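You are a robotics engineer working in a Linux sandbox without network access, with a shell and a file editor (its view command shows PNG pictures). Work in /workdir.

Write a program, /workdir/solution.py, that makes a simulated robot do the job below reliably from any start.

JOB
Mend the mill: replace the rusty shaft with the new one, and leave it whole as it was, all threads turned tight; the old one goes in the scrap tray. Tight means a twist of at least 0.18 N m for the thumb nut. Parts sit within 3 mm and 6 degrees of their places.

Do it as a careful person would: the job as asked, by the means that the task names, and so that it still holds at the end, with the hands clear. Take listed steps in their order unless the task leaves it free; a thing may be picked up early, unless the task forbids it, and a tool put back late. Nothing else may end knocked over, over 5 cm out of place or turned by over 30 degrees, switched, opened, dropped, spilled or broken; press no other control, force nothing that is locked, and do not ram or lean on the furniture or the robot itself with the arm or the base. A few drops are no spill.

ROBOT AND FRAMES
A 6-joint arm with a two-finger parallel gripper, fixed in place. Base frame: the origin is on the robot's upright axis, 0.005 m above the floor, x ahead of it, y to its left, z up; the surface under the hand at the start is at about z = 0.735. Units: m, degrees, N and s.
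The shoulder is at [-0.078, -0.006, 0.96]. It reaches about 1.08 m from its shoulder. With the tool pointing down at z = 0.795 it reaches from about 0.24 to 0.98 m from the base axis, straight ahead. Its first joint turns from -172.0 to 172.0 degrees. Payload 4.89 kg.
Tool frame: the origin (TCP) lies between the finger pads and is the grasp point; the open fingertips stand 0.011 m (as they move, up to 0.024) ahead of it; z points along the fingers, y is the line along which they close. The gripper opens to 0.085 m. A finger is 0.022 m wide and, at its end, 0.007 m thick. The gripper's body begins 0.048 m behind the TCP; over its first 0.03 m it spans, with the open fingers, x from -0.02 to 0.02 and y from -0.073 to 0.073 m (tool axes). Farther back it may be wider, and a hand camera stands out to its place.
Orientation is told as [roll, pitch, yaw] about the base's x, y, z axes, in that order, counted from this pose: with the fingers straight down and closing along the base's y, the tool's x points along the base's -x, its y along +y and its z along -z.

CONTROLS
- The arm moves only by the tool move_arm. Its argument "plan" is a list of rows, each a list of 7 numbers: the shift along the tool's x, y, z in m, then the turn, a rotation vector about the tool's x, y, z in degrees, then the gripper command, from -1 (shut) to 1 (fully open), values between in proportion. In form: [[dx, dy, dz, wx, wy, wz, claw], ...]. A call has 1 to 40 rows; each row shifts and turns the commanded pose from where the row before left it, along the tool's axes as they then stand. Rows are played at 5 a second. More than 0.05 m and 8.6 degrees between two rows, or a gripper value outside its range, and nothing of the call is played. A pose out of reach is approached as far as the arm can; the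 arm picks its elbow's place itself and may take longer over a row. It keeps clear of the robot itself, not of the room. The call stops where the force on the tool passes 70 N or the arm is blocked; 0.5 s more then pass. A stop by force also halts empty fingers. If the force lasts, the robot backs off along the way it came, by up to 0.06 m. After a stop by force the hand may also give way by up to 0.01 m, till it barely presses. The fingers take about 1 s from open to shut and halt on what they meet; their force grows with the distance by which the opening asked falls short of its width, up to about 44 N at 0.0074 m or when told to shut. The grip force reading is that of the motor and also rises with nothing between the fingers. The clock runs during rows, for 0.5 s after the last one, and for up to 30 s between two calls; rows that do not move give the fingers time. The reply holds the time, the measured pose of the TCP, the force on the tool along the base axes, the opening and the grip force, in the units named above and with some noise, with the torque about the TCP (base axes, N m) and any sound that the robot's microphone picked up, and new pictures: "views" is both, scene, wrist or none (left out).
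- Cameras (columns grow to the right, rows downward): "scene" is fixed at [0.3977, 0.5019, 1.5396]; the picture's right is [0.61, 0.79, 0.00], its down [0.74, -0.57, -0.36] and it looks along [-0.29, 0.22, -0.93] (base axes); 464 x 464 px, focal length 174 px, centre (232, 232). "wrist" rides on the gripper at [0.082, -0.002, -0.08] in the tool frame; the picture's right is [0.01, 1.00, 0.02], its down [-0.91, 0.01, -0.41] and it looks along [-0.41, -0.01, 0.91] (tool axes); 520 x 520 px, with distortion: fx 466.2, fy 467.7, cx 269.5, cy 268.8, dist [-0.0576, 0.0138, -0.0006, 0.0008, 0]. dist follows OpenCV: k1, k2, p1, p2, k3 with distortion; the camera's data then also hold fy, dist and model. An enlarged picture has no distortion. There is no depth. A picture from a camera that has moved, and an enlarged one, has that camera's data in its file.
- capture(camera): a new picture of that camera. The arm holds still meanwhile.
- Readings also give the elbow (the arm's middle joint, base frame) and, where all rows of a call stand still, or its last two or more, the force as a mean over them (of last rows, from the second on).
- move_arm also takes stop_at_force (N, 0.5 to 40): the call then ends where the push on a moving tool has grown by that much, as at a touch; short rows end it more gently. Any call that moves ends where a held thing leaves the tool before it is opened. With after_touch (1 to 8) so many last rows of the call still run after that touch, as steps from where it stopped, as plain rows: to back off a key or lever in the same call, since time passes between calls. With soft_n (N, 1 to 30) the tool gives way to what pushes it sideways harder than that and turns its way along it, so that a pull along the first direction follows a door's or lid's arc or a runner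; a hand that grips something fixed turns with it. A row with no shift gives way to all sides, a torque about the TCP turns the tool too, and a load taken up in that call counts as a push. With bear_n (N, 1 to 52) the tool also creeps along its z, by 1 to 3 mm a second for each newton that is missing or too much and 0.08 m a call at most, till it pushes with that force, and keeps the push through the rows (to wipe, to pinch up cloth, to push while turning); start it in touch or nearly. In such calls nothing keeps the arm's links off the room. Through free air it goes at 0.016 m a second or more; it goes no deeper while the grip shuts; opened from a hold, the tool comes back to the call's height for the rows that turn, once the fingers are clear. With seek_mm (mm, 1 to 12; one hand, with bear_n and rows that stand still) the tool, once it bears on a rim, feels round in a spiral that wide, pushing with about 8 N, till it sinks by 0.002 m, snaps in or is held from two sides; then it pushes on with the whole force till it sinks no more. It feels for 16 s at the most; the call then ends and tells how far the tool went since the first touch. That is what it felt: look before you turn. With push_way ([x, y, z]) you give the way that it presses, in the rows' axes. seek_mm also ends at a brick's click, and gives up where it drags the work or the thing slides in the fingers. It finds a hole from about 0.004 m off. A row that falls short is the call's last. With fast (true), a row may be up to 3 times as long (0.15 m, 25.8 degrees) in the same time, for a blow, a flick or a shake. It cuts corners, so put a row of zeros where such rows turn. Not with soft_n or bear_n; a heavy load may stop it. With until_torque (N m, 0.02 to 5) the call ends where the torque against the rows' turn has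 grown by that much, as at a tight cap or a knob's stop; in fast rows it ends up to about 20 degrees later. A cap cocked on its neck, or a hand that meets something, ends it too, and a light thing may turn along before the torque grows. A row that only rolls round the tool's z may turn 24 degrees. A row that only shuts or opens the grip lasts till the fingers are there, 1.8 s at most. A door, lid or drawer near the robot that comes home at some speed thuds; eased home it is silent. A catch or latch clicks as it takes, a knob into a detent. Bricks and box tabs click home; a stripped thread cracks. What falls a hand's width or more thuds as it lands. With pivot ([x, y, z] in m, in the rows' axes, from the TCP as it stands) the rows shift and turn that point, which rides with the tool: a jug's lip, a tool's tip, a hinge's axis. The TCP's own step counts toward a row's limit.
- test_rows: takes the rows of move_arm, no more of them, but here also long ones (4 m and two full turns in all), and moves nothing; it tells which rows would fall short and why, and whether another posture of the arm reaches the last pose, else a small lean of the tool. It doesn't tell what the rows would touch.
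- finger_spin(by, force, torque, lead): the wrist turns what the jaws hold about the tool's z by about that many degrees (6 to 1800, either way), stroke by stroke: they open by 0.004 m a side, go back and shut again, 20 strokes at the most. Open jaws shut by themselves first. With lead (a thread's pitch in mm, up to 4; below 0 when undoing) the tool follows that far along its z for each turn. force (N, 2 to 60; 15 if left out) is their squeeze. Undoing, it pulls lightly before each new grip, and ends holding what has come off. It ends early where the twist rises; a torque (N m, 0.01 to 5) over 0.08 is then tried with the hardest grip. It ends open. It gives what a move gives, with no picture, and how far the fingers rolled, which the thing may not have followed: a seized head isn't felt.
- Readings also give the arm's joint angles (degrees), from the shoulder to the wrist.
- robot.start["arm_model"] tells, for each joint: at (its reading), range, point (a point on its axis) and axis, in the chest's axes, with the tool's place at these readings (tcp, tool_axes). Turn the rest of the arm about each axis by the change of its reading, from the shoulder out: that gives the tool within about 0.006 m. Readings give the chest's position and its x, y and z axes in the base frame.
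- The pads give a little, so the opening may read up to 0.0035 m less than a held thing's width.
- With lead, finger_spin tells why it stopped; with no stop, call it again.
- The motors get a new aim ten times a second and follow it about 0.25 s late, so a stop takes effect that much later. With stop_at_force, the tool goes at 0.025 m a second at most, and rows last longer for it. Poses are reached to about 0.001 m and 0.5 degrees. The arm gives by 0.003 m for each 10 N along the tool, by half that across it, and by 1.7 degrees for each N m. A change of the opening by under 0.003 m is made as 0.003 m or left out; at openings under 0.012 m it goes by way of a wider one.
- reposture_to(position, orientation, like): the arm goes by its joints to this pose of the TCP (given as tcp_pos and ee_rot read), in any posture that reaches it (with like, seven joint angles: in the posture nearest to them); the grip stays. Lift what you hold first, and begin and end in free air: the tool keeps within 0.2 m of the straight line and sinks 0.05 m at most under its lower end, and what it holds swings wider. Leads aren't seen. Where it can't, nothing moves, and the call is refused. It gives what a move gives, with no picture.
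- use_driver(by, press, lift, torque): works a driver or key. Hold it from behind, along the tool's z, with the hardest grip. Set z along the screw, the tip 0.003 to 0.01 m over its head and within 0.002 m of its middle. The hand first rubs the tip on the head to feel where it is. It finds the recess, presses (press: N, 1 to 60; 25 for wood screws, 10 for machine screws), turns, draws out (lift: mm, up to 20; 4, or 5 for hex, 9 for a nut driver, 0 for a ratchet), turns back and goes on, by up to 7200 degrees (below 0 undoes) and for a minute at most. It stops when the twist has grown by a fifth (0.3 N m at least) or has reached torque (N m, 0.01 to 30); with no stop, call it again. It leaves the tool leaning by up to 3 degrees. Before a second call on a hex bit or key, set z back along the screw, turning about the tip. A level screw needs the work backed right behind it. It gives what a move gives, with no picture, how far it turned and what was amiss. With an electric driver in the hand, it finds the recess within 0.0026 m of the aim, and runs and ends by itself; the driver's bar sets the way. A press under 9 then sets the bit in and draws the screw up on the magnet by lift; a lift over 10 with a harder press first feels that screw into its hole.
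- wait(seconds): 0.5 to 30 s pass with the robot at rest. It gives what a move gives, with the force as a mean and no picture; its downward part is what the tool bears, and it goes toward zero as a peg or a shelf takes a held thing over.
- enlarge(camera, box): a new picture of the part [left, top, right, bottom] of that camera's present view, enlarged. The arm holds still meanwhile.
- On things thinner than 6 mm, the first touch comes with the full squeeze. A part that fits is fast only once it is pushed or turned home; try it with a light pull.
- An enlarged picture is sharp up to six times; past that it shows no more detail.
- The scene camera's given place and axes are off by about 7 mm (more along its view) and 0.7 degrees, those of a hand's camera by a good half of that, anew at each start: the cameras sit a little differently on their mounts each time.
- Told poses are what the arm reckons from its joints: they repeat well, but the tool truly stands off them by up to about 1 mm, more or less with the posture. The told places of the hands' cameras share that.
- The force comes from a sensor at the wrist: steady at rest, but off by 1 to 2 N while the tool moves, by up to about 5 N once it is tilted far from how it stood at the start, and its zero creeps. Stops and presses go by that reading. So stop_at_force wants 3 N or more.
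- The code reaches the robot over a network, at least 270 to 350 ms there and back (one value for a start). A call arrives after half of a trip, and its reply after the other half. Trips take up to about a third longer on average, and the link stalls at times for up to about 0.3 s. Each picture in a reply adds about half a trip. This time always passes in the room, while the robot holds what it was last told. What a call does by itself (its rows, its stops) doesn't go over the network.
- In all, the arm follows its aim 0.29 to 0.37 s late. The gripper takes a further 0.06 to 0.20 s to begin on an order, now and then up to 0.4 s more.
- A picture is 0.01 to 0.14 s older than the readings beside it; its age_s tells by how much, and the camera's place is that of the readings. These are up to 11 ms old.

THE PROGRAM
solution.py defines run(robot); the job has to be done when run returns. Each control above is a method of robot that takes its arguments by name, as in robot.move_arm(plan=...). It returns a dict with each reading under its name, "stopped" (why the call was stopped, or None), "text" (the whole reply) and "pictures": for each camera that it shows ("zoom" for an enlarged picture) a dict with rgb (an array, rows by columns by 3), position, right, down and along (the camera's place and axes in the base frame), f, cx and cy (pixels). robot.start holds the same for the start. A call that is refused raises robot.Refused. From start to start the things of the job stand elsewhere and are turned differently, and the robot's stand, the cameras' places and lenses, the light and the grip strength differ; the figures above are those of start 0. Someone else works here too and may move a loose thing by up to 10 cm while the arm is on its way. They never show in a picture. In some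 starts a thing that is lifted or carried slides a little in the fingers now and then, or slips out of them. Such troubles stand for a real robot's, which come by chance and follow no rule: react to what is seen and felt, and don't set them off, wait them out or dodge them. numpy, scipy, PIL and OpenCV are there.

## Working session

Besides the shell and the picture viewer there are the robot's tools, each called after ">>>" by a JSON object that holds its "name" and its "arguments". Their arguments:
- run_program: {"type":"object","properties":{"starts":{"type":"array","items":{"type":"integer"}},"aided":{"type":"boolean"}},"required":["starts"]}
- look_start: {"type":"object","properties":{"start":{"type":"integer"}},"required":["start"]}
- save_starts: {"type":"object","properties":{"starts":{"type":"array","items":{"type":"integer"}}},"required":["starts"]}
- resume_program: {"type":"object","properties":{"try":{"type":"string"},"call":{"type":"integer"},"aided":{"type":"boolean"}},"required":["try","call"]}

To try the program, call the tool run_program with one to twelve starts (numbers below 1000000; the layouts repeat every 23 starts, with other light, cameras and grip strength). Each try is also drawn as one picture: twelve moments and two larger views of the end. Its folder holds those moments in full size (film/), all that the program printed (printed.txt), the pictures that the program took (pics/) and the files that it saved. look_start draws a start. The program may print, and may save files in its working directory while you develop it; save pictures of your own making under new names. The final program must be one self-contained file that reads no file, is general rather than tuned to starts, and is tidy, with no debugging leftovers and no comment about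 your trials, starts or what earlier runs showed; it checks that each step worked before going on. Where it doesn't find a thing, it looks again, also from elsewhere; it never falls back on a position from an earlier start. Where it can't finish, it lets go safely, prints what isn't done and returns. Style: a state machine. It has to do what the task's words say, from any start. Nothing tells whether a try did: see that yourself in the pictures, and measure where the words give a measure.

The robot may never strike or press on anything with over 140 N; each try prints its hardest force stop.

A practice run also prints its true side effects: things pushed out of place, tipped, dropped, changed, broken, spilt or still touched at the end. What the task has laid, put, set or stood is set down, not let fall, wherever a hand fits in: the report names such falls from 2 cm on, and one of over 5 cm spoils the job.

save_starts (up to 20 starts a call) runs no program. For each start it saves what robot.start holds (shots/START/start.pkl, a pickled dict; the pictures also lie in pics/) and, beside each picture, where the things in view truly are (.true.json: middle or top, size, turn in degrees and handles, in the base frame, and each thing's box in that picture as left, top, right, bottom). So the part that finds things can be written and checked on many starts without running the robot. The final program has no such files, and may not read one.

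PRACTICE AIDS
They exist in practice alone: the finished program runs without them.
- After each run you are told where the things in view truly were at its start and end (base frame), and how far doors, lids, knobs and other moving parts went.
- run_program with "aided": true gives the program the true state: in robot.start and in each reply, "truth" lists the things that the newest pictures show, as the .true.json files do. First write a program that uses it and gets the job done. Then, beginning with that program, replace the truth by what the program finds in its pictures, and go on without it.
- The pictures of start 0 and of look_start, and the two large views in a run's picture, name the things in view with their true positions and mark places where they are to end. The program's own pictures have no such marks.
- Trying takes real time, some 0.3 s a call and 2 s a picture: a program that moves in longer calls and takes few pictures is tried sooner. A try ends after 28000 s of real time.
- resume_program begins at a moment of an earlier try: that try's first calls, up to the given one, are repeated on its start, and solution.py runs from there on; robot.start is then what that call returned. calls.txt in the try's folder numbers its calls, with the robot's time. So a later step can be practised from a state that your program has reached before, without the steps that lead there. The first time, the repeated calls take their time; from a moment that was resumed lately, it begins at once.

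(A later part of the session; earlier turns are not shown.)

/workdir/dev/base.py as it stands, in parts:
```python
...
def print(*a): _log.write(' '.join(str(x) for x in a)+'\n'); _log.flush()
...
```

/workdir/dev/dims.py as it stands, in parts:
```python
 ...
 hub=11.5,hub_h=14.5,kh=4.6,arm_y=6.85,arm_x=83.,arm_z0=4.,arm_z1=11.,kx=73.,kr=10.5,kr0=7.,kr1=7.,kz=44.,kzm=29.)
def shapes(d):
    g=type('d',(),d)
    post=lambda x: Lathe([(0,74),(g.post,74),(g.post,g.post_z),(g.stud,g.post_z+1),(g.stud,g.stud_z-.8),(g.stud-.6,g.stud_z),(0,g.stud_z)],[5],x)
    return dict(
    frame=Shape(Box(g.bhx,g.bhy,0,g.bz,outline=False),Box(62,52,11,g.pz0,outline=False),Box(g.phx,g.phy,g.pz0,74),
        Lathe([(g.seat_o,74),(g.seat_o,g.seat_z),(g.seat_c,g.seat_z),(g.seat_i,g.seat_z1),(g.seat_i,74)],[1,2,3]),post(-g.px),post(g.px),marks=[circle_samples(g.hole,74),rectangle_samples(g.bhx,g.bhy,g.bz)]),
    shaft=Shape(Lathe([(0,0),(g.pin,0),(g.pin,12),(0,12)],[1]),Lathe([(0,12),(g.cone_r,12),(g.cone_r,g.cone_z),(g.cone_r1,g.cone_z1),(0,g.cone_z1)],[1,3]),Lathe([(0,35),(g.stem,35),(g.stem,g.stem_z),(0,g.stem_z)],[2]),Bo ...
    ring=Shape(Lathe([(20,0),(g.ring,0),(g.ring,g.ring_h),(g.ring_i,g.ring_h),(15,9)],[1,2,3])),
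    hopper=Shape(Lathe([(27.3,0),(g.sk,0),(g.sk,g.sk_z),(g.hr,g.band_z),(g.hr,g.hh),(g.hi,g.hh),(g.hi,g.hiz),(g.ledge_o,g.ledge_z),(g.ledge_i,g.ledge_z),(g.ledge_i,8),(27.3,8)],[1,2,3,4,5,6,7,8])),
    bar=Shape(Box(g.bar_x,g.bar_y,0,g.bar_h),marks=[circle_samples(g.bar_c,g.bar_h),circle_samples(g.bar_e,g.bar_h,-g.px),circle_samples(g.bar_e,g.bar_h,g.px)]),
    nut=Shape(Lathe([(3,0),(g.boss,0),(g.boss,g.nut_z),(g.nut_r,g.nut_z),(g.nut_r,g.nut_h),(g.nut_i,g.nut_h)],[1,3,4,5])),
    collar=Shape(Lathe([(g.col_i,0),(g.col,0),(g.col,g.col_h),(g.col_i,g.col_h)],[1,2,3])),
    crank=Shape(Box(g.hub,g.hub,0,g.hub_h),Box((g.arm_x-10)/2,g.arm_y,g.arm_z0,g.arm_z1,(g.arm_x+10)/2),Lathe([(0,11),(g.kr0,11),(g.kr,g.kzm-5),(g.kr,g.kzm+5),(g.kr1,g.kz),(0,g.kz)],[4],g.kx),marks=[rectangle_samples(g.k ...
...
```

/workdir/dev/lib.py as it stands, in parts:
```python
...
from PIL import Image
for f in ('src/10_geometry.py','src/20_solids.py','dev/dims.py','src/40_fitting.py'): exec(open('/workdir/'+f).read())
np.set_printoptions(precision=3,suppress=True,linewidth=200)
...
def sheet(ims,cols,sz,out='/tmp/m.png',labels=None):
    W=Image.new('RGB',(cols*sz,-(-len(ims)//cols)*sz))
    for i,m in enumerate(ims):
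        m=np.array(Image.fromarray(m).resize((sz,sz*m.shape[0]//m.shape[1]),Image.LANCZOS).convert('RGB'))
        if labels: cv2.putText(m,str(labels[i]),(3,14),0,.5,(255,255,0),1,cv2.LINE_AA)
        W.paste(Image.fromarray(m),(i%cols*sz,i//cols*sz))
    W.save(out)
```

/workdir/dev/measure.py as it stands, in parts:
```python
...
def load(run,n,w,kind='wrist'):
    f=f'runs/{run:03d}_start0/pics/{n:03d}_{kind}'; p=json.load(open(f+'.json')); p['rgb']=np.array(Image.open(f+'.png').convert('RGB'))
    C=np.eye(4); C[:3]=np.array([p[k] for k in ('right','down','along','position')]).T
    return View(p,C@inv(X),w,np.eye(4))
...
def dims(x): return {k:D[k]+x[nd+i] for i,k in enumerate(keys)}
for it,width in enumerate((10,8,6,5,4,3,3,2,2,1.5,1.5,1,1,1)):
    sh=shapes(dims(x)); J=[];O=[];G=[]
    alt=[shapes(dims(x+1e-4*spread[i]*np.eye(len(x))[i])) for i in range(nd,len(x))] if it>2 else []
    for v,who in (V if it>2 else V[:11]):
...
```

```bash
cd /workdir && cat dev/base.py dev/e8.py dev/e4.py dev/e5.py dev/e7.py dev/m.py
```

```text
import numpy as np, cv2, json, pickle, os
from scipy.spatial.transform import Rotation as Rot
np.set_printoptions(precision=4,suppress=True,linewidth=200)
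R0=np.diag([-1.,1.,-1.])
def rpy(r,p,y): return Rot.from_euler('xyz',[r,p,y],degrees=True).as_matrix()@R0
def down(y,lean=0): return rpy(0,-lean,y)
def Rz(a): return Rot.from_euler('z',a,degrees=True).as_matrix()
def tip(w): return 0.011+np.sqrt(0.05715**2-(w/2-0.0055)**2)-0.04355-0.0004
Z=np.array([0,0,1.])
def brief(r):
    s=' '.join(f"{k}={v}" for k,v in r.items() if k not in('pictures','text','truth','arm_model','chest position','chest axes','elbow','joint angles',"joints allow a turn about the tool's z of") and v is not None and not k.startswith("stopped"))
    return s.replace('gripper_width','w').replace('grasp_force','gf').replace('wrist_force','F').replace(', ',',')
def tr(r,*names):
    for t in r.get('truth') or []:
        if any(n in t['name'] for n in names) and 'centre' in t: print('    T',t['name'],t['centre'],t['yaw'],t['tilt'],t['foot_top_z'])
_log=open('log.txt','w')
def print(*a): _log.write(' '.join(str(x) for x in a)+'\n'); _log.flush()
class Arm:
    def __init__(s,robot,claw=1.0):
        s.r=robot; s.last=robot.start; s.claw=claw; s.sync()
    def sync(s): s.p=s.mp; s.R=s.mR
    @property
    def mp(s): return np.array(s.last['tcp_pos'])
    @property
    def mR(s): return rpy(*s.last['ee_rot'])
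    def rows(s,p=None,R=None,step=0.045,turn=8.0):
        p=s.p if p is None else np.array(p,float); R=s.R if R is None else R
        p0=s.p; Ra=s.R
        rv=Rot.from_matrix(Ra.T@R).as_rotvec(degrees=True)
        n=max(1,int(np.ceil(max(np.linalg.norm(p-p0)/step,np.linalg.norm(rv)/turn)-1e-6)))
        out=[];Rc=Ra
        for i in range(n):
            out.append([*(Rc.T@(p-p0)/n),*(rv/n),s.claw]); Rc=Rc@Rot.from_rotvec(rv/n,degrees=True).as_matrix()
        s.p,s.R=p,R
        return [[float(v) for v in r] for r in out]
    def rollrows(s,by,dz=0,step=24):
        n=max(1,int(np.ceil(abs(by)/step))); s.p=s.p+s.R[:,2]*dz; s.R=s.R@Rz(by)
        return [[0,0,dz/n,0,0,by/n,s.claw]]*n
    def still(s,n): return [[0,0,0,0,0,0,s.claw]]*n
    def griprows(s,w):
        s.claw=float(np.clip(w/0.085*2-1,-1,1)); return s.still(1)
    def play(s,rows,**k):
        for i in range(0,len(rows),40):
            s.last=s.r.move_arm(plan=rows[i:i+40],**k)
            if s.last['stopped'] or 'out of reach' in s.last['text']:
                print('  ',(s.last['stopped'] or 'OUT OF REACH')[:70])
                if s.last['stopped'] and 'as much as' in s.last['stopped']: s.p=np.array([s.p[0],s.p[1],s.mp[2]])
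                else: s.sync()
                break
        return s.last
    def go(s,p=None,R=None,step=0.045,turn=8.0,still=0,**k):
        return s.play(s.rows(p,R,step,turn)+s.still(still),**k)
    def grip(s,w,**k): return s.play(s.griprows(w)+s.still(2),**k)
    def call(s,name,**k):
        s.last=getattr(s.r,name)(**k); return s.last
    def lookpose(s,target,dist,yaw,lean):
        R=down(yaw,lean)
        c=np.array([0.082,-0.002,-0.08]); a=np.array([-0.41,-0.01,0.91])
        return np.array(target)-R@(c+a*dist),R
    def over(s,p,R,z=1.02,**k):
        rows=[]
        if s.p[2]<z-0.002: rows+=s.rows([s.p[0],s.p[1],z])+s.still(1)
        rows+=s.rows([p[0],p[1],max(z,p[2])],R)+s.still(1)
        if p[2]<z: rows+=s.rows(p,R,0.03)
        return s.play(rows+s.still(2),**k)
    def shot(s,t,d,y,lean,z=1.02):
        p,R=s.lookpose(t,d,y,lean); r=s.over(p,R,z,views='wrist'); return r
    def say(s,t,*names):
        r=s.last; print(t,'t',r['time_s'],'z',r['tcp_pos'][2],'F',r.get('mean force',r['wrist_force']),'T',r['torque'],'w',r['gripper_width'],'err',np.round(s.R.T@(s.mp-s.p)*1000,1)); tr(s.last,*names)
def run(robot):
    a=Arm(robot); shots=[]
    def keep(tag): r=dict(a.last); r['tag']=tag; shots.append(r)
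    b0=np.degrees(np.arctan2(a.p[1],a.p[0]-.06))
    for db in (0,35,-35):
        b=b0+db; a.go(np.array([.06,0,1.15])+.5*Rz(b)[:,0],down(b),still=2,views='wrist'); keep('sweep')
    h=[t for s in shots for t in s['truth'] if t['name']=='brass hopper'][0]
    m=np.array([*h['centre'][:2],0]); yaw=h['yaw']; T=h['centre'][2]-.113
    ex=Rz(yaw)[:,0]; ey=Rz(yaw)[:,1]
    def L(x,y,z): return m+x*ex+y*ey+z*Z
    for x in (-.2,.05,.3):
        a.go(L(x,-.26,1.15),down(yaw+90),still=2,views='wrist'); keep('table')
    for dy,l,d in [(0,0,.28),(-80,0,.25),(0,35,.25),(80,0,.25)]:
        a.shot(L(0,0,T+.12),d,yaw+90+dy,l,T+.26); keep('calib')
    c=robot.start['pictures']['scene']; v=a.p+.07*Z-c['position']; dd=v@c['along']
    u=c['cx']+c['f']*(v@c['right'])/dd; w=c['cy']+c['f']*(v@c['down'])/dd; hh=max(39,c['f']*.15/dd)
    try: a.call('enlarge',camera='scene',box=[int(u-hh),int(w-hh),int(u+hh),int(w+hh)]); keep('hand')
    except robot.Refused as e: print(e)
    pickle.dump(shots,open('shots.pkl','wb'))
def run(robot):
    a=Arm(robot,-0.06)
    m=np.array([0.242,0.732,0.0]); yaw=-38; T=0.735
    ex=Rz(yaw)[:,0]; ey=Rz(yaw)[:,1]; R=down(yaw); F=down(yaw+90)
    def L(x,y,z): return m+x*ex+y*ey+z*Z
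    def take(g,R,w,name,lift,z=0.97):
        a.over(g+0.04*Z,R,z); a.grip(w); a.go(g,step=0.005,stop_at_force=6); a.grip(0,views='wrist'); a.say('took '+name,name,'rusty')
        a.go(a.p+lift*Z,step=0.008,still=3,views='wrist'); a.say('lifted',name,'rusty')
    def put(q,R,w,name,z=0.97):
        a.over(q+0.01*Z,R,z); a.go(q-0.01*Z,step=0.002,stop_at_force=4); a.say('down')
        a.grip(w); a.go(a.p+0.04*Z,step=0.02,still=2,views='wrist'); tr(a.last,name)
    #take(L(.031,0,.9265),R,.035,'crank',.03); put(L(.13,-.15,.765),R,.035,'crank')
    #take(L(0,0,.909),F,.04,'collar',.045); put(L(.03,-.12,.7645),F,.04,'collar')
    for x in (-.0555,.0555):
        a.over(L(x,0,.9085),F,0.96)
        for i in range(8):
            j=a.last['joint angles'][-1]
            rows=a.griprows(0.034)+a.rollrows(165-j)+a.still(2)+a.griprows(0)+a.rollrows(-330,-0.00095)
            a.play(rows)
            if i>2:
                z=a.mp[2]; a.play(a.rollrows(0,-.003)+a.still(3)); print('pull',i,a.mp[2]-z,a.last['mean force'])
                if a.last['mean force'][2]>-2: break
                a.play(a.rollrows(0,.003))
        a.go(a.p+0.03*Z,step=0.005); a.play(a.rollrows(180,0,24)+a.rows(R=F)+a.still(2),views='wrist'); a.say('nut','nut')
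        put(L(-.06+x*.5,-.12,.763),F,.036,'nut')
    a.shot(L(0,0,.88),.17,yaw+90,10,.96)
    take(L(0,0,.894),R,.04,'bar',.055); put(L(.10,-.22,.760),R,.04,'bar')
    a.shot(L(0,0,.87),.19,yaw+90,0,.97); a.shot(L(0,0,.87),.2,yaw+90,55,.97)
    take(L(0,-.043,.887),down(yaw,0),.02,'hopper',.10); put(L(-.07,-.25,.799),R,.02,'hopper',1.0)
    a.shot(L(0,0,.84),.2,yaw+90,-5,.97); a.shot(L(0,0,.85),.2,yaw+90,55,.97)
    K=down(yaw+90,35)
    g=L(0,0,.823)-K[:,2]*(tip(.053)-.008)
    a.over(g+.1*Z,K,.97); a.grip(.066); a.go(g,step=0.005,stop_at_force=5); a.say('at ring'); a.grip(0,views='both'); a.say('took','ring','rusty')
    a.go(a.p+.12*Z,step=0.008,still=3,views='wrist'); a.say('lifted','ring','rusty')
    put(g-.17*ex-.08*ey-.074*Z,K,.066,'ring')
    a.shot(L(0,0,.84),.2,yaw+90,0,.97); a.shot(L(0,0,.85),.2,yaw+90,55,.97)
def run(robot):
    a=Arm(robot,0.55)
    m=np.array([0.242,0.732,0.0]); yaw=-38; T=0.735
    ex=Rz(yaw)[:,0]; ey=Rz(yaw)[:,1]; R=down(yaw); F=down(yaw+90)
    def L(x,y,z): return m+x*ex+y*ey+z*Z
    def zoom(h=110): robot.enlarge(camera='wrist',box=[270-h,269-h,270+h,269+h])
    def probe(name,d=0.003):
        p=a.p.copy(); out=[]
        a.go(p+.002*Z)
        for v in (ex,-ex,ey,-ey):
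            a.go(p+.002*Z+d*v,step=.002,still=3); out.append((round((a.mp-p)@v*1000,1),round(np.array(a.last['mean force'])@v,1)))
        a.go(p+.002*Z,step=.002); a.go(p); print('probe',name,[(float(x),float(y)) for x,y in out])
    def take(g,R,w,name,lift,z=0.97):
        a.over(g+0.04*Z,R,z); a.grip(w); a.go(g,step=0.005,stop_at_force=6); a.grip(0)
        a.go(a.p+lift*Z,step=0.01,still=3,views='wrist'); a.say('lifted '+name,name)
    def put(q,R,w,name,z=0.97,run=.02,pr=True):
        a.over(q+run*Z,R,z,views='wrist'); a.go(q-0.004*Z,step=0.002,stop_at_force=6); a.say('down (want %.4f)'%q[2])
        if pr: probe(name)
        a.grip(w); a.go(a.p+0.03*Z,step=0.02,still=2,views='wrist'); tr(a.last,name)
    K=down(yaw+90,40)
    g=L(0,0,.868)-K[:,2]*.016
    a.over(g+.02*Z-.06*ey,K,.97); a.grip(.03); a.go(g,step=.01); a.grip(0); a.go(g+.05*Z,step=.01,still=3,views='wrist'); a.say('rusty','rusty')
    a.go(g+.15*Z)
    K2=down(-23,-43); q=np.array([.47,.51,.738+.013])+.012*Rz(-23)[:,0]-K2[:,2]*.016
    a.over(q+.02*Z,K2,1.0,views='wrist'); a.say('rusty','rusty'); a.go(q-.01*Z,step=.002,stop_at_force=4); a.say('down %.4f'%q[2]); a.grip(.03); a.go(a.p+.06*Z,step=.02,views='wrist'); a.say('left','rusty')
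    a.shot(L(0,0,.81),.22,yaw+90,-5,.99); zoom(90)
    n=np.array([.465,.733,0])
    a.shot(n+.79*Z,.25,yaw+90+55,45,1.0); zoom(130)
    a.shot(n+.85*Z,.15,yaw+90,0,1.0); zoom(60)
    take(n+(.853-.030+.024)*Z,down(-84+90),.03,'new shaft',.03,.95)
    put(L(0,0,.915-.006),F,.03,'new shaft',1.03,.03)
    K=down(yaw+90,35); g=L(0,0,.830)-K[:,2]*(tip(.053)-.008)
    take(g-.17*ex-.08*ey-.074*Z,K,.066,'ring',.03,.99); put(g,K,.066,'ring',.99,.02)
    take(L(-.07,-.25,.7973),R,.02,'hopper',.03,.99); put(L(0,-.0415,.8868),R,.02,'hopper',1.0,.02)
    take(L(.10,-.22,.7595),R,.04,'bar',.03); put(L(0,0,.8955),R,.04,'bar',.97,.05)
    take(L(-.06-.0555*.5,-.12,.7635),F,.036,'nut',.03)
    a.over(L(-.0555,0,.93),F,.97,views='wrist'); a.go(L(-.0555,0,.905),step=.001,stop_at_force=5,views='wrist'); a.say('nut down','nut')
def run(robot):
    a=Arm(robot,-1)
    m=np.array([0.242,0.732,0.0]); yaw=-38; T=0.735
    ex=Rz(yaw)[:,0]; ey=Rz(yaw)[:,1]; R=down(yaw); F=down(yaw+90)
    def L(x,y,z): return m+x*ex+y*ey+z*Z
    def zoom(h=110): robot.enlarge(camera='wrist',box=[270-h,269-h,270+h,269+h])
    def probe(name,d=0.003):
        p=a.p.copy(); out=[]
        a.go(p+.002*Z)
        for v in (ex,-ex,ey,-ey):
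            a.go(p+.002*Z+d*v,step=.002,still=3); out.append((round((a.mp-p)@v*1000,1),round(np.array(a.last['mean force'])@v,1)))
        a.go(p+.002*Z,step=.002); a.go(p); print('probe',name,[(float(x),float(y)) for x,y in out])
    def take(g,R,w,name,lift,z=0.97):
        a.over(g+0.04*Z,R,z); a.grip(w); a.go(g,step=0.005,stop_at_force=6); a.grip(0)
        a.go(a.p+lift*Z,step=0.01,still=3,views='wrist'); a.say('lifted '+name,name)
    def put(q,R,w,name,z=0.97,run=.02,pr=True):
        a.over(q+run*Z,R,z,views='wrist'); a.go(q-0.004*Z,step=0.002,stop_at_force=6); a.say('down (want %.4f)'%q[2])
        if pr: probe(name)
        a.grip(w); a.go(a.p+0.03*Z,step=0.02,still=2,views='wrist'); tr(a.last,name)
    def rewind():
        j=a.last['joint angles'][-1]
        return a.griprows(0.034)+a.rollrows(-165-j)+a.still(2)+a.griprows(0)
    def tq(): return a.last['torque'][2]
    a.call('move_arm',plan=a.still(3),bear_n=6,seek_mm=3,views='wrist'); print([ (k,v) for k,v in a.last.items() if k not in robot.start or k=='stopped']); a.sync(); a.say('seek','nut')
    a.R=F; a.p[:2]=L(.0555,0,0)[:2]; a.sync()
    a.play(a.rollrows(140,.001)); tot=140
    def extra(): return [(k,v) for k,v in a.last.items() if k not in robot.start and k!='mean force' and not k.startswith('stopped')]
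    def spin(by,step,tq_):
        j=a.last['joint angles'][-1]
        a.last=robot.move_arm(plan=a.rollrows(by,.001*by/360,step),until_torque=tq_); d=a.last['joint angles'][-1]-j
        st=a.last['stopped']
        if st: a.sync()
        print('spin',round(d,1),a.last['time_s'],a.last['torque'],a.last['wrist_force'],a.last['gripper_width'],extra(),st and st[:150])
        return d,st
    for i in range(9):
        a.play(rewind()); d,st=spin(330,24,.1); tot+=d
        if st: break
    print(tot); tr(robot.capture(camera='wrist'),'nut','bar')
    a.play(a.still(3)); print(tq())
    for k in range(2):
        a.play(rewind()); out=[]
        for i in range(30):
            a.play(a.rollrows(10,.001/36)); out.append(tq())
            if extra(): print(extra())
            if abs(tq())>.3: break
        print(out); tr(robot.capture(camera='wrist'),'nut','bar')
        if abs(tq())>.3: break
    a.grip(.034); a.go(a.p+.06*Z); a.play(a.rollrows(18-a.last['joint angles'][-1])); a.sync()
    a.over(L(-.0555,0,.9075),F,.97,views='wrist'); tr(a.last,'nut','bar')
    a.call('finger_spin',by=360,lead=1.0,force=30,torque=.25); print(a.last['time_s'],extra(),a.last['stopped']); tr(robot.capture(camera='wrist'),'nut','bar')
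import sys
from PIL import Image, ImageDraw
# usage: m.py out cols size [r] files...
out=sys.argv[1]; cols=int(sys.argv[2]); sz=int(sys.argv[3]); fs=sys.argv[4:]
rot=False
if fs[0]=='r': rot=True; fs=fs[1:]
W=Image.new('RGB',(cols*sz,((len(fs)+cols-1)//cols)*sz))
for i,f in enumerate(fs):
    im=Image.open(f).convert('RGB')
    if rot: im=im.rotate(180)
    k=sz/max(im.size); im=im.resize((int(im.size[0]*k),int(im.size[1]*k)),Image.LANCZOS)
    ImageDraw.Draw(im).text((3,3),f.replace('runs/','').replace('/pics','')[-32:],fill=(255,255,0))
    W.paste(im,((i%cols)*sz,(i//cols)*sz))
W.save(out)
```

```bash
cd /workdir && python3 dev/m.py /tmp/m.png 3 620 r runs/004_start0/pics/002_wrist.png runs/004_start0/pics/006_wrist.png runs/004_start0/pics/017_wrist.png runs/009_start0/pics/133_wrist.png runs/009_start0/pics/134_zoom.png runs/009_start0/pics/136_wrist.png; ls runs/009_start0/pics | head -50; python3 -c "
import json
for t in json.load(open('shots/0/pics/000_scene.true.json')) if True else []: print(t)
" 2>&1 | head -40; ls shots/0 shots/0/pics
```

```text
118_wrist.json
118_wrist.png
124_wrist.json
124_wrist.png
126_wrist.json
126_wrist.png
130_wrist.json
130_wrist.png
131_wrist.json
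131_wrist.png
132_zoom.json
132_zoom.png
133_wrist.json
133_wrist.png
134_zoom.json
134_zoom.png
136_wrist.json
136_wrist.png
137_zoom.json
137_zoom.png
142_wrist.json
142_wrist.png
144_wrist.json
144_wrist.png
155_wrist.json
155_wrist.png
160_wrist.json
160_wrist.png
162_wrist.json
162_wrist.png
173_wrist.json
173_wrist.png
178_wrist.json
178_wrist.png
179_wrist.json
179_wrist.png
190_wrist.json
190_wrist.png
196_wrist.json
196_wrist.png
197_wrist.json
197_wrist.png
208_wrist.json
208_wrist.png
213_wrist.json
213_wrist.png
214_wrist.json
214_wrist.png
215_wrist.json
215_wrist.png
time_s
things
shots/0:
pics
start.pkl

shots/0/pics:
000_scene.json
000_scene.png
000_scene.true.json
000_wrist.json
000_wrist.png
000_wrist.true.json
```

View /tmp/m.png

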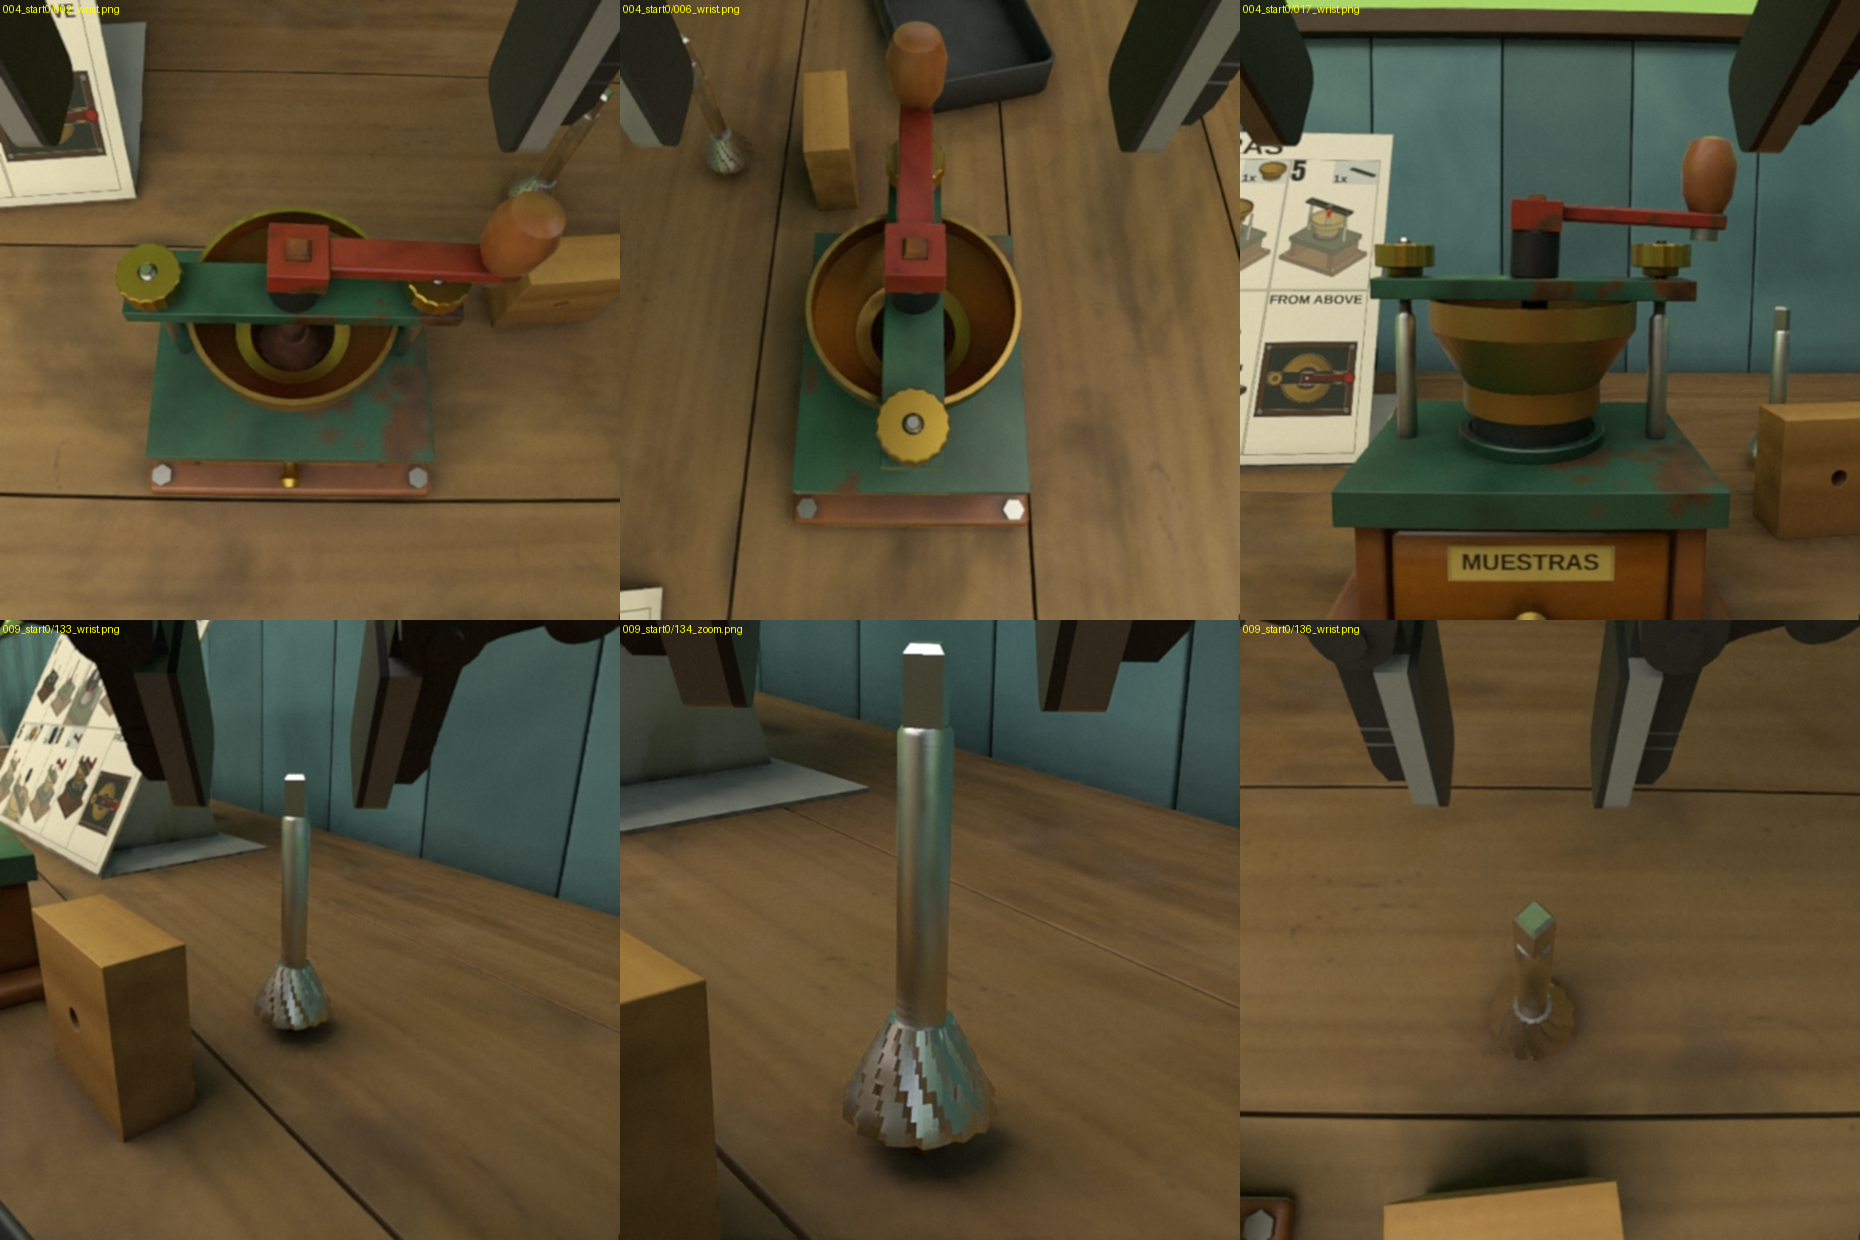

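```bash
cd /workdir && cat > dev/layouts.py <<'E'
import json,numpy as np
for s in range(20):
    th={}
    for c in ('scene','wrist'):
        for t in json.load(open(f'shots/{s}/pics/000_{c}.true.json'))['things']: th.setdefault(t['name'],t)
    if s==0:
        for t in th.values(): print(t)
    h=th.get('brass hopper')
    if not h: print(s,list(th)); continue
    m=np.array(h['centre'][:2]); a=np.radians(h['yaw']); R=np.array([[np.cos(a),np.sin(a)],[-np.sin(a),np.cos(a)]])
    o=f"{s:2d} mill {m} r{np.hypot(m[0]-.06,m[1]):.2f} b{np.degrees(np.arctan2(m[1],m[0]-.06)):.0f} F{h['yaw']+90} |"
    for n,t in th.items():
        if any(k in n for k in ('new','tray','block','leaflet')) and 'centre' in t:
            p=R@(np.array(t['centre'][:2])-m); o+=f" {n.split()[-1][:5]} ({p[0]:.2f},{p[1]:.2f}) y{t['yaw']-h['yaw']:.0f} t{t.get('tilt')} z{t['foot_top_z'][0]-h['foot_top_z'][0]+.089:.3f}|"
    print(o)
E
python3 dev/layouts.py
```

```text
{'name': 'new shaft', 'centre': [0.465, 0.733, 0.794], 'size': [0.037, 0.037, 0.118], 'yaw': -84.0, 'tilt': 0, 'foot_top_z': [0.735, 0.853], 'box': [280, 272, 293, 281]}
{'name': 'ring burr', 'centre': [0.242, 0.732, 0.82], 'size': [0.053, 0.053, 0.023], 'yaw': -38.0, 'tilt': 0, 'foot_top_z': [0.809, 0.832]}
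{'name': 'brass hopper', 'centre': [0.242, 0.732, 0.848], 'size': [0.09, 0.087, 0.047], 'yaw': -38.0, 'tilt': 0, 'foot_top_z': [0.824, 0.871], 'box': [242, 219, 265, 239]}
{'name': 'bridge bar', 'centre': [0.242, 0.732, 0.876], 'size': [0.136, 0.023, 0.009], 'yaw': -38.0, 'tilt': 0, 'foot_top_z': [0.871, 0.88], 'box': [250, 212, 256, 244]}
{'name': 'mill crank', 'centre': [0.273, 0.708, 0.92], 'size': [0.095, 0.023, 0.044], 'yaw': -38.0, 'tilt': 3, 'foot_top_z': [0.896, 0.944], 'box': [252, 222, 260, 245]}
{'name': 'thumb nut', 'centre': [0.198, 0.766, 0.887], 'size': [0.025, 0.024, 0.014], 'yaw': 176.0, 'tilt': 0, 'foot_top_z': [0.88, 0.894], 'box': [250, 211, 257, 217]}
{'name': 'rusty shaft', 'centre': [0.242, 0.732, 0.856], 'size': [0.037, 0.037, 0.118], 'yaw': -38.0, 'tilt': 1, 'foot_top_z': [0.797, 0.915]}
{'name': 'scrap tray', 'top': [0.47, 0.51, 0.738], 'size': [0.154, 0.102], 'yaw': -23.0}
 0 mill [0.242 0.732] r0.75 b76 F52.0 | shaft (0.18,0.14) y-46 t0 z0.000|
 1 mill [0.688 0.238] r0.67 b21 F-4.0 |
 2 mill [0.339 0.707] r0.76 b68 F46.0 | shaft (0.12,0.01) y-22 t0 z0.002|
 3 mill [0.391 0.717] r0.79 b65 F52.0 | shaft (0.26,0.08) y-112 t0 z0.001|
 4 mill [0.451 0.616] r0.73 b58 F41.0 | shaft (0.08,-0.08) y179 t0 z0.001| block (0.26,0.08) y23 t0 z0.001|
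 5 mill [0.268 0.738] r0.77 b74 F48.0 | shaft (0.19,-0.01) y-11 t0 z-0.003|
 6 mill [0.416 0.572] r0.67 b58 F41.0 | shaft (0.18,0.08) y175 t0 z0.002| block (0.14,0.03) y-7 t0 z0.002|
 7 mill [0.481 0.671] r0.79 b58 F42.0 | shaft (0.12,-0.01) y-110 t0 z-0.002|
 8 mill [0.381 0.74 ] r0.81 b67 F48.0 | shaft (0.11,-0.14) y94 t0 z-0.002|
 9 mill [0.35  0.762] r0.82 b69 F46.0 | shaft (0.15,-0.04) y-73 t0 z-0.003|
10 mill [0.382 0.662] r0.74 b64 F50.0 | shaft (0.17,0.13) y69 t0 z0.003| block (0.18,0.04) y18 t0 z0.003|
11 mill [0.376 0.621] r0.70 b63 F39.0 | shaft (-0.10,0.08) y-57 t0 z0.002|
12 mill [0.541 0.692] r0.84 b55 F39.0 | shaft (0.04,0.12) y207 t0 z-0.001|
13 mill [0.309 0.636] r0.68 b69 F46.0 | shaft (-0.00,0.09) y50 t0 z0.003|
14 mill [0.462 0.582] r0.71 b55 F40.0 | shaft (0.11,0.08) y-111 t0 z0.003|
15 mill [0.449 0.701] r0.80 b61 F48.0 | shaft (0.16,0.09) y19 t0 z0.002|
16 mill [0.421 0.584] r0.69 b58 F45.0 | shaft (0.11,0.14) y-83 t0 z0.001|
17 mill [0.423 0.711] r0.80 b63 F42.0 | shaft (0.23,0.12) y161 t0 z0.004| block (0.15,0.03) y-10 t0 z0.004|
18 mill [0.369 0.575] r0.65 b62 F44.0 | shaft (0.12,0.06) y116 t0 z0.002|
19 mill [0.344 0.743] r0.80 b69 F47.0 | shaft (-0.03,0.11) y72 t0 z0.004|
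```

```bash
cd /workdir && python3 - <<'E'
import re
s=open('dev/dims.py').read()
s=s.replace("def shapes(d):","""D.update(bhx=80.9,bhy=69.5,bz=13.3,phx=69.86,phy=56.3,seat_o=31.94,seat_i=27.1,seat_c=28.6,seat_z=79.1,seat_z1=77.,hole=4.2,post=4.31,stud=2.73,stud_z=162.,px=55.45,pin=2.76,cone_r=18.25,cone_z=16.4,cone_r1=8.,cone_z1=35.5,stem=5.74,stem_z=101.4,sq=4.15,sq_z=116.2,
 ring=25.9,ring_h=23.27,ring_i=20.15,sk=29.9,sk_z=11.9,hh=46.9,hi=42.3,hr=45.,band_z=36.5,hiz=36.5,ledge_o=27.14,ledge_i=19.83,ledge_z=11.64,bar_x=67.82,bar_y=11.64,bar_h=8.0,bar_c=6.31,bar_e=3.5,
 boss=7.19,nut_z=4.05,nut_r=12.29,nut_h=12.62,nut_i=3.03,col=10.35,col_h=19.43,col_i=6.85,hub=10.68,hub_h=12.18,kh=4.2,arm_y=6.72,arm_x=80.,arm_z0=5.4,arm_z1=10.8,kx=72.9,kr=11.1,kr0=6.9,kr1=8.8,kz=41.9,kzm=27.)
def shapes(d):""")
open('dev/dims.py','w').write(s)
s=open('dev/measure.py').read()
s=s.replace("(10,8,6,5,4,3,3,2,2,1.5,1.5,1,1,1)","(10,8,6,5,4,3,2,2,1.5,1.2,1,1,1,.8,.8)").replace("if it>2 else []","if it>7 else []")
open('dev/measure.py','w').write(s)
E
time python3 dev/measure.py
```

```text
10 0.939 [-0.621 -0.251  2.832] [ 0.007 -0.542  0.107]
8 0.937 [-1.868 -0.184  4.795] [ 0.068 -0.39   0.12 ]
6 0.933 [-2.451 -0.171  5.982] [ 0.087 -0.231  0.122]
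5 0.923 [-3.415 -0.341  6.936] [-0.016  0.114  0.201]
4 0.916 [-3.574 -0.36   7.262] [-0.032  0.195  0.196]
3 0.898 [-3.662 -0.371  7.479] [-0.039  0.241  0.193]
2 0.856 [-3.716 -0.393  7.627] [-0.048  0.277  0.193]
2 0.856 [-3.719 -0.394  7.637] [-0.046  0.279  0.195]
1.5 0.822 [-3.86  -0.403  7.87 ] [-0.042  0.306  0.193]
1.2 0.785 [-3.866 -0.407  7.866] [-0.042  0.313  0.192]
1 0.747 [-3.876 -0.391  7.889] [-0.032  0.314  0.188]
1 0.746 [-3.874 -0.387  7.879] [-0.029  0.312  0.188]
1 0.746 [-3.876 -0.39   7.883] [-0.031  0.311  0.189]
0.8 0.69 [-3.863 -0.359  7.874] [-0.014  0.311  0.185]
0.8 0.692 [-3.855 -0.36   7.885] [-0.016  0.319  0.178]
{'bhx': 81.17, 'bhy': 69.92, 'bz': 11.47, 'phx': 69.89, 'phy': 56.33, 'pz0': 61.14, 'seat_o': 32.1, 'seat_i': 26.69, 'seat_c': 28.13, 'seat_z': 79.94, 'seat_z1': 78.76, 'hole': 4.22, 'post': 4.33, 'post_z': 133.0, 'stud': 2.7, 'stud_z': 162.06, 'px': 55.46, 'pin': 2.71, 'cone_r': 18.35, 'cone_z': 14.51, 'cone_r1': 7.74, 'cone_z1': 35.05, 'stem': 5.76, 'stem_z': 101.36, 'sq': 4.14, 'sq_z': 116.17, 'sq_top': 3.02, 'top': 117.78, 'ring': 25.9, 'ring_h': 23.25, 'ring_i': 20.14, 'sk': 29.87, 'sk_z': 11.95, 'band_z': 35.18, 'hr': 44.81, 'hh': 46.91, 'hi': 42.36, 'hiz': 36.34, 'ledge_o': 27.12, 'ledge_i': 19.77, 'ledge_z': 11.84, 'bar_x': 67.82, 'bar_y': 11.64, 'bar_h': 7.95, 'bar_c': 6.33, 'bar_e': 3.52, 'boss': 7.22, 'nut_z': 4.05, 'nut_r': 12.3, 'nut_h': 12.56, 'nut_i': 3.01, 'col': 10.34, 'col_h': 19.47, 'col_i': 6.84, 'hub': 10.66, 'hub_h': 12.14, 'kh': 4.27, 'arm_y': 6.76, 'arm_x': 80.02, 'arm_z0': 5.39, 'arm_z1': 10.72, 'kx': 72.95, 'kr': 11.07, 'kr0': 6.66, 'kr1': 8.79, 'kz': 41.94, 'kzm': 26.23}
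frame [-0.05 -0.31 -0.99] [ 0.  -0.  -0.3]; shaft [-0.63 -0.69  0.1 ] [-0.2  1.  -0.1]; shaft2 [-0.29 -0.19 -0.46] [0.1 0.1 0.1]; ring [-0.09 -0.38 -0.02] [-0.1  0.1  0. ]; ring2 [-0.15 -1.88 -0.32] [-0.7  0.1  0. ]; hopper [-0.11 -0.39 -0.56] [-0.2  0.   0. ]; bar [ 0.28 -0.26 -0.12] [ 1.2 -0.  -0.3]; nutA [-0.11  0.26 -0.28] [ 1.2 -0.  -0. ]; nutB [-0.06 -0.53 -0.05] [ 1.  -0.7  0. ]; collar [ 0.36 -0.35 -0.14] [ 0.8  0.2 -0. ]; collar2 [-0.09 -0.24  0.23] [-0.2 -0.2  0. ]; crank [ 0.39 -0.39 -0.35] [ 0.2  0.1 -0.2]; crankT [-0.14 -0.29 -0.17] [-0.  -0.  -0.3]; collarT [-0.08 -0.25 -0.05] [ 0.  0. -0.]; nutT [ 0.51 -0.29  0.13] [ 0.  0. -0.]; nutU [ 0.28 -0.85  0.08] [0. 0. 0.]; barT [ 0.31 -0.09  0.1 ] [ 0.  -0.  -0.1]; hopT [ 0.23 -0.83 -0.97] [-0.  0. -0.]; ringT [ 0.45 -0.32 -0.38] [-0.  0. -0.]; ringH [ 0.59 -1.23 -0.17] [ 0.3 -0.5 -0. ]; hopH [-0.   -0.84 -0.66] [-0.2  0.1 -0. ]; barH [ 0.12 -0.18  0.41] [-0.1  0.4 -0.2]; nutH [ 0.13 -0.2   0.14] [ 0.5 -0.  -0. ]; colH [-0.46 -0.74 -0.11] [ 0.4  0.3 -0. ]; crankH [ 0.77 -0.17  0.21] [-0.3  0.1  0.2]; new [ 0.35  0.03 -0.43] [-0.  0. -0.]; 
real	0m25.542s
user	0m29.395s
sys	0m0.715s
```

```bash
cd /workdir && cat > /tmp/v.py <<'E'
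exec(open('/workdir/dev/lib.py').read())
ims=[];lab=[]
for s in (0,1,3,4,11,12,17,19):
    S=pickle.load(open(f'runs/012_start{s}/shots.pkl','rb'))
    for r in S:
        if r['tag']=='table': ims.append(r['pictures']['wrist']['rgb'][::-1,::-1].copy()); lab.append(s)
sheet(ims,6,330,labels=lab)
r=pickle.load(open('shots/0/start.pkl','rb')); print(r['arm_model']); print(r.keys())
E
python3 /tmp/v.py
```

```text
{'at': [92.34, 14.59, 0.0, 80.27, 94.88, 90.04, 92.3], 'range': [[-170.0, 170.0], [-95.0, 112.0], [0.0, 0.0], [2.0, 164.0], [-66.0, 273.0], [-170.0, 170.0], [-175.0, 175.0]], 'point': [[0.06, 0.0, 0.0], [-0.0779, -0.0056, 0.0], [-0.0779, -0.0056, 0.0], [0.0486, 0.1067, 0.4113], [0.0327, 0.4969, 0.3781], [-0.0942, 0.4917, 0.3781], [-0.0983, 0.5917, 0.2782]], 'axis': [[0.0, 0.0, 1.0], [-0.9992, -0.0409, 0.0], [0.0, 0.0, 0.0], [-0.9992, -0.0409, 0.0], [0.9992, 0.0409, 0.0], [0.0409, -0.9992, -0.0004], [0.0006, 0.0005, -1.0]], 'slides': [False, False, False, False, False, False, False], 'tcp': [-0.0982, 0.5918, 0.1361], 'tool_axes': [[-1.0, -0.0007, -0.0006], [-0.0007, 1.0, 0.0005], [0.0006, 0.0005, -1.0]]}
dict_keys(['stopped', 'text', 'time_s', 'tcp_pos', 'ee_rot', 'wrist_force', 'torque', 'gripper_width', 'grasp_force', 'joint angles', 'elbow', 'chest position', 'chest axes', 'pictures', 'arm_model'])
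```

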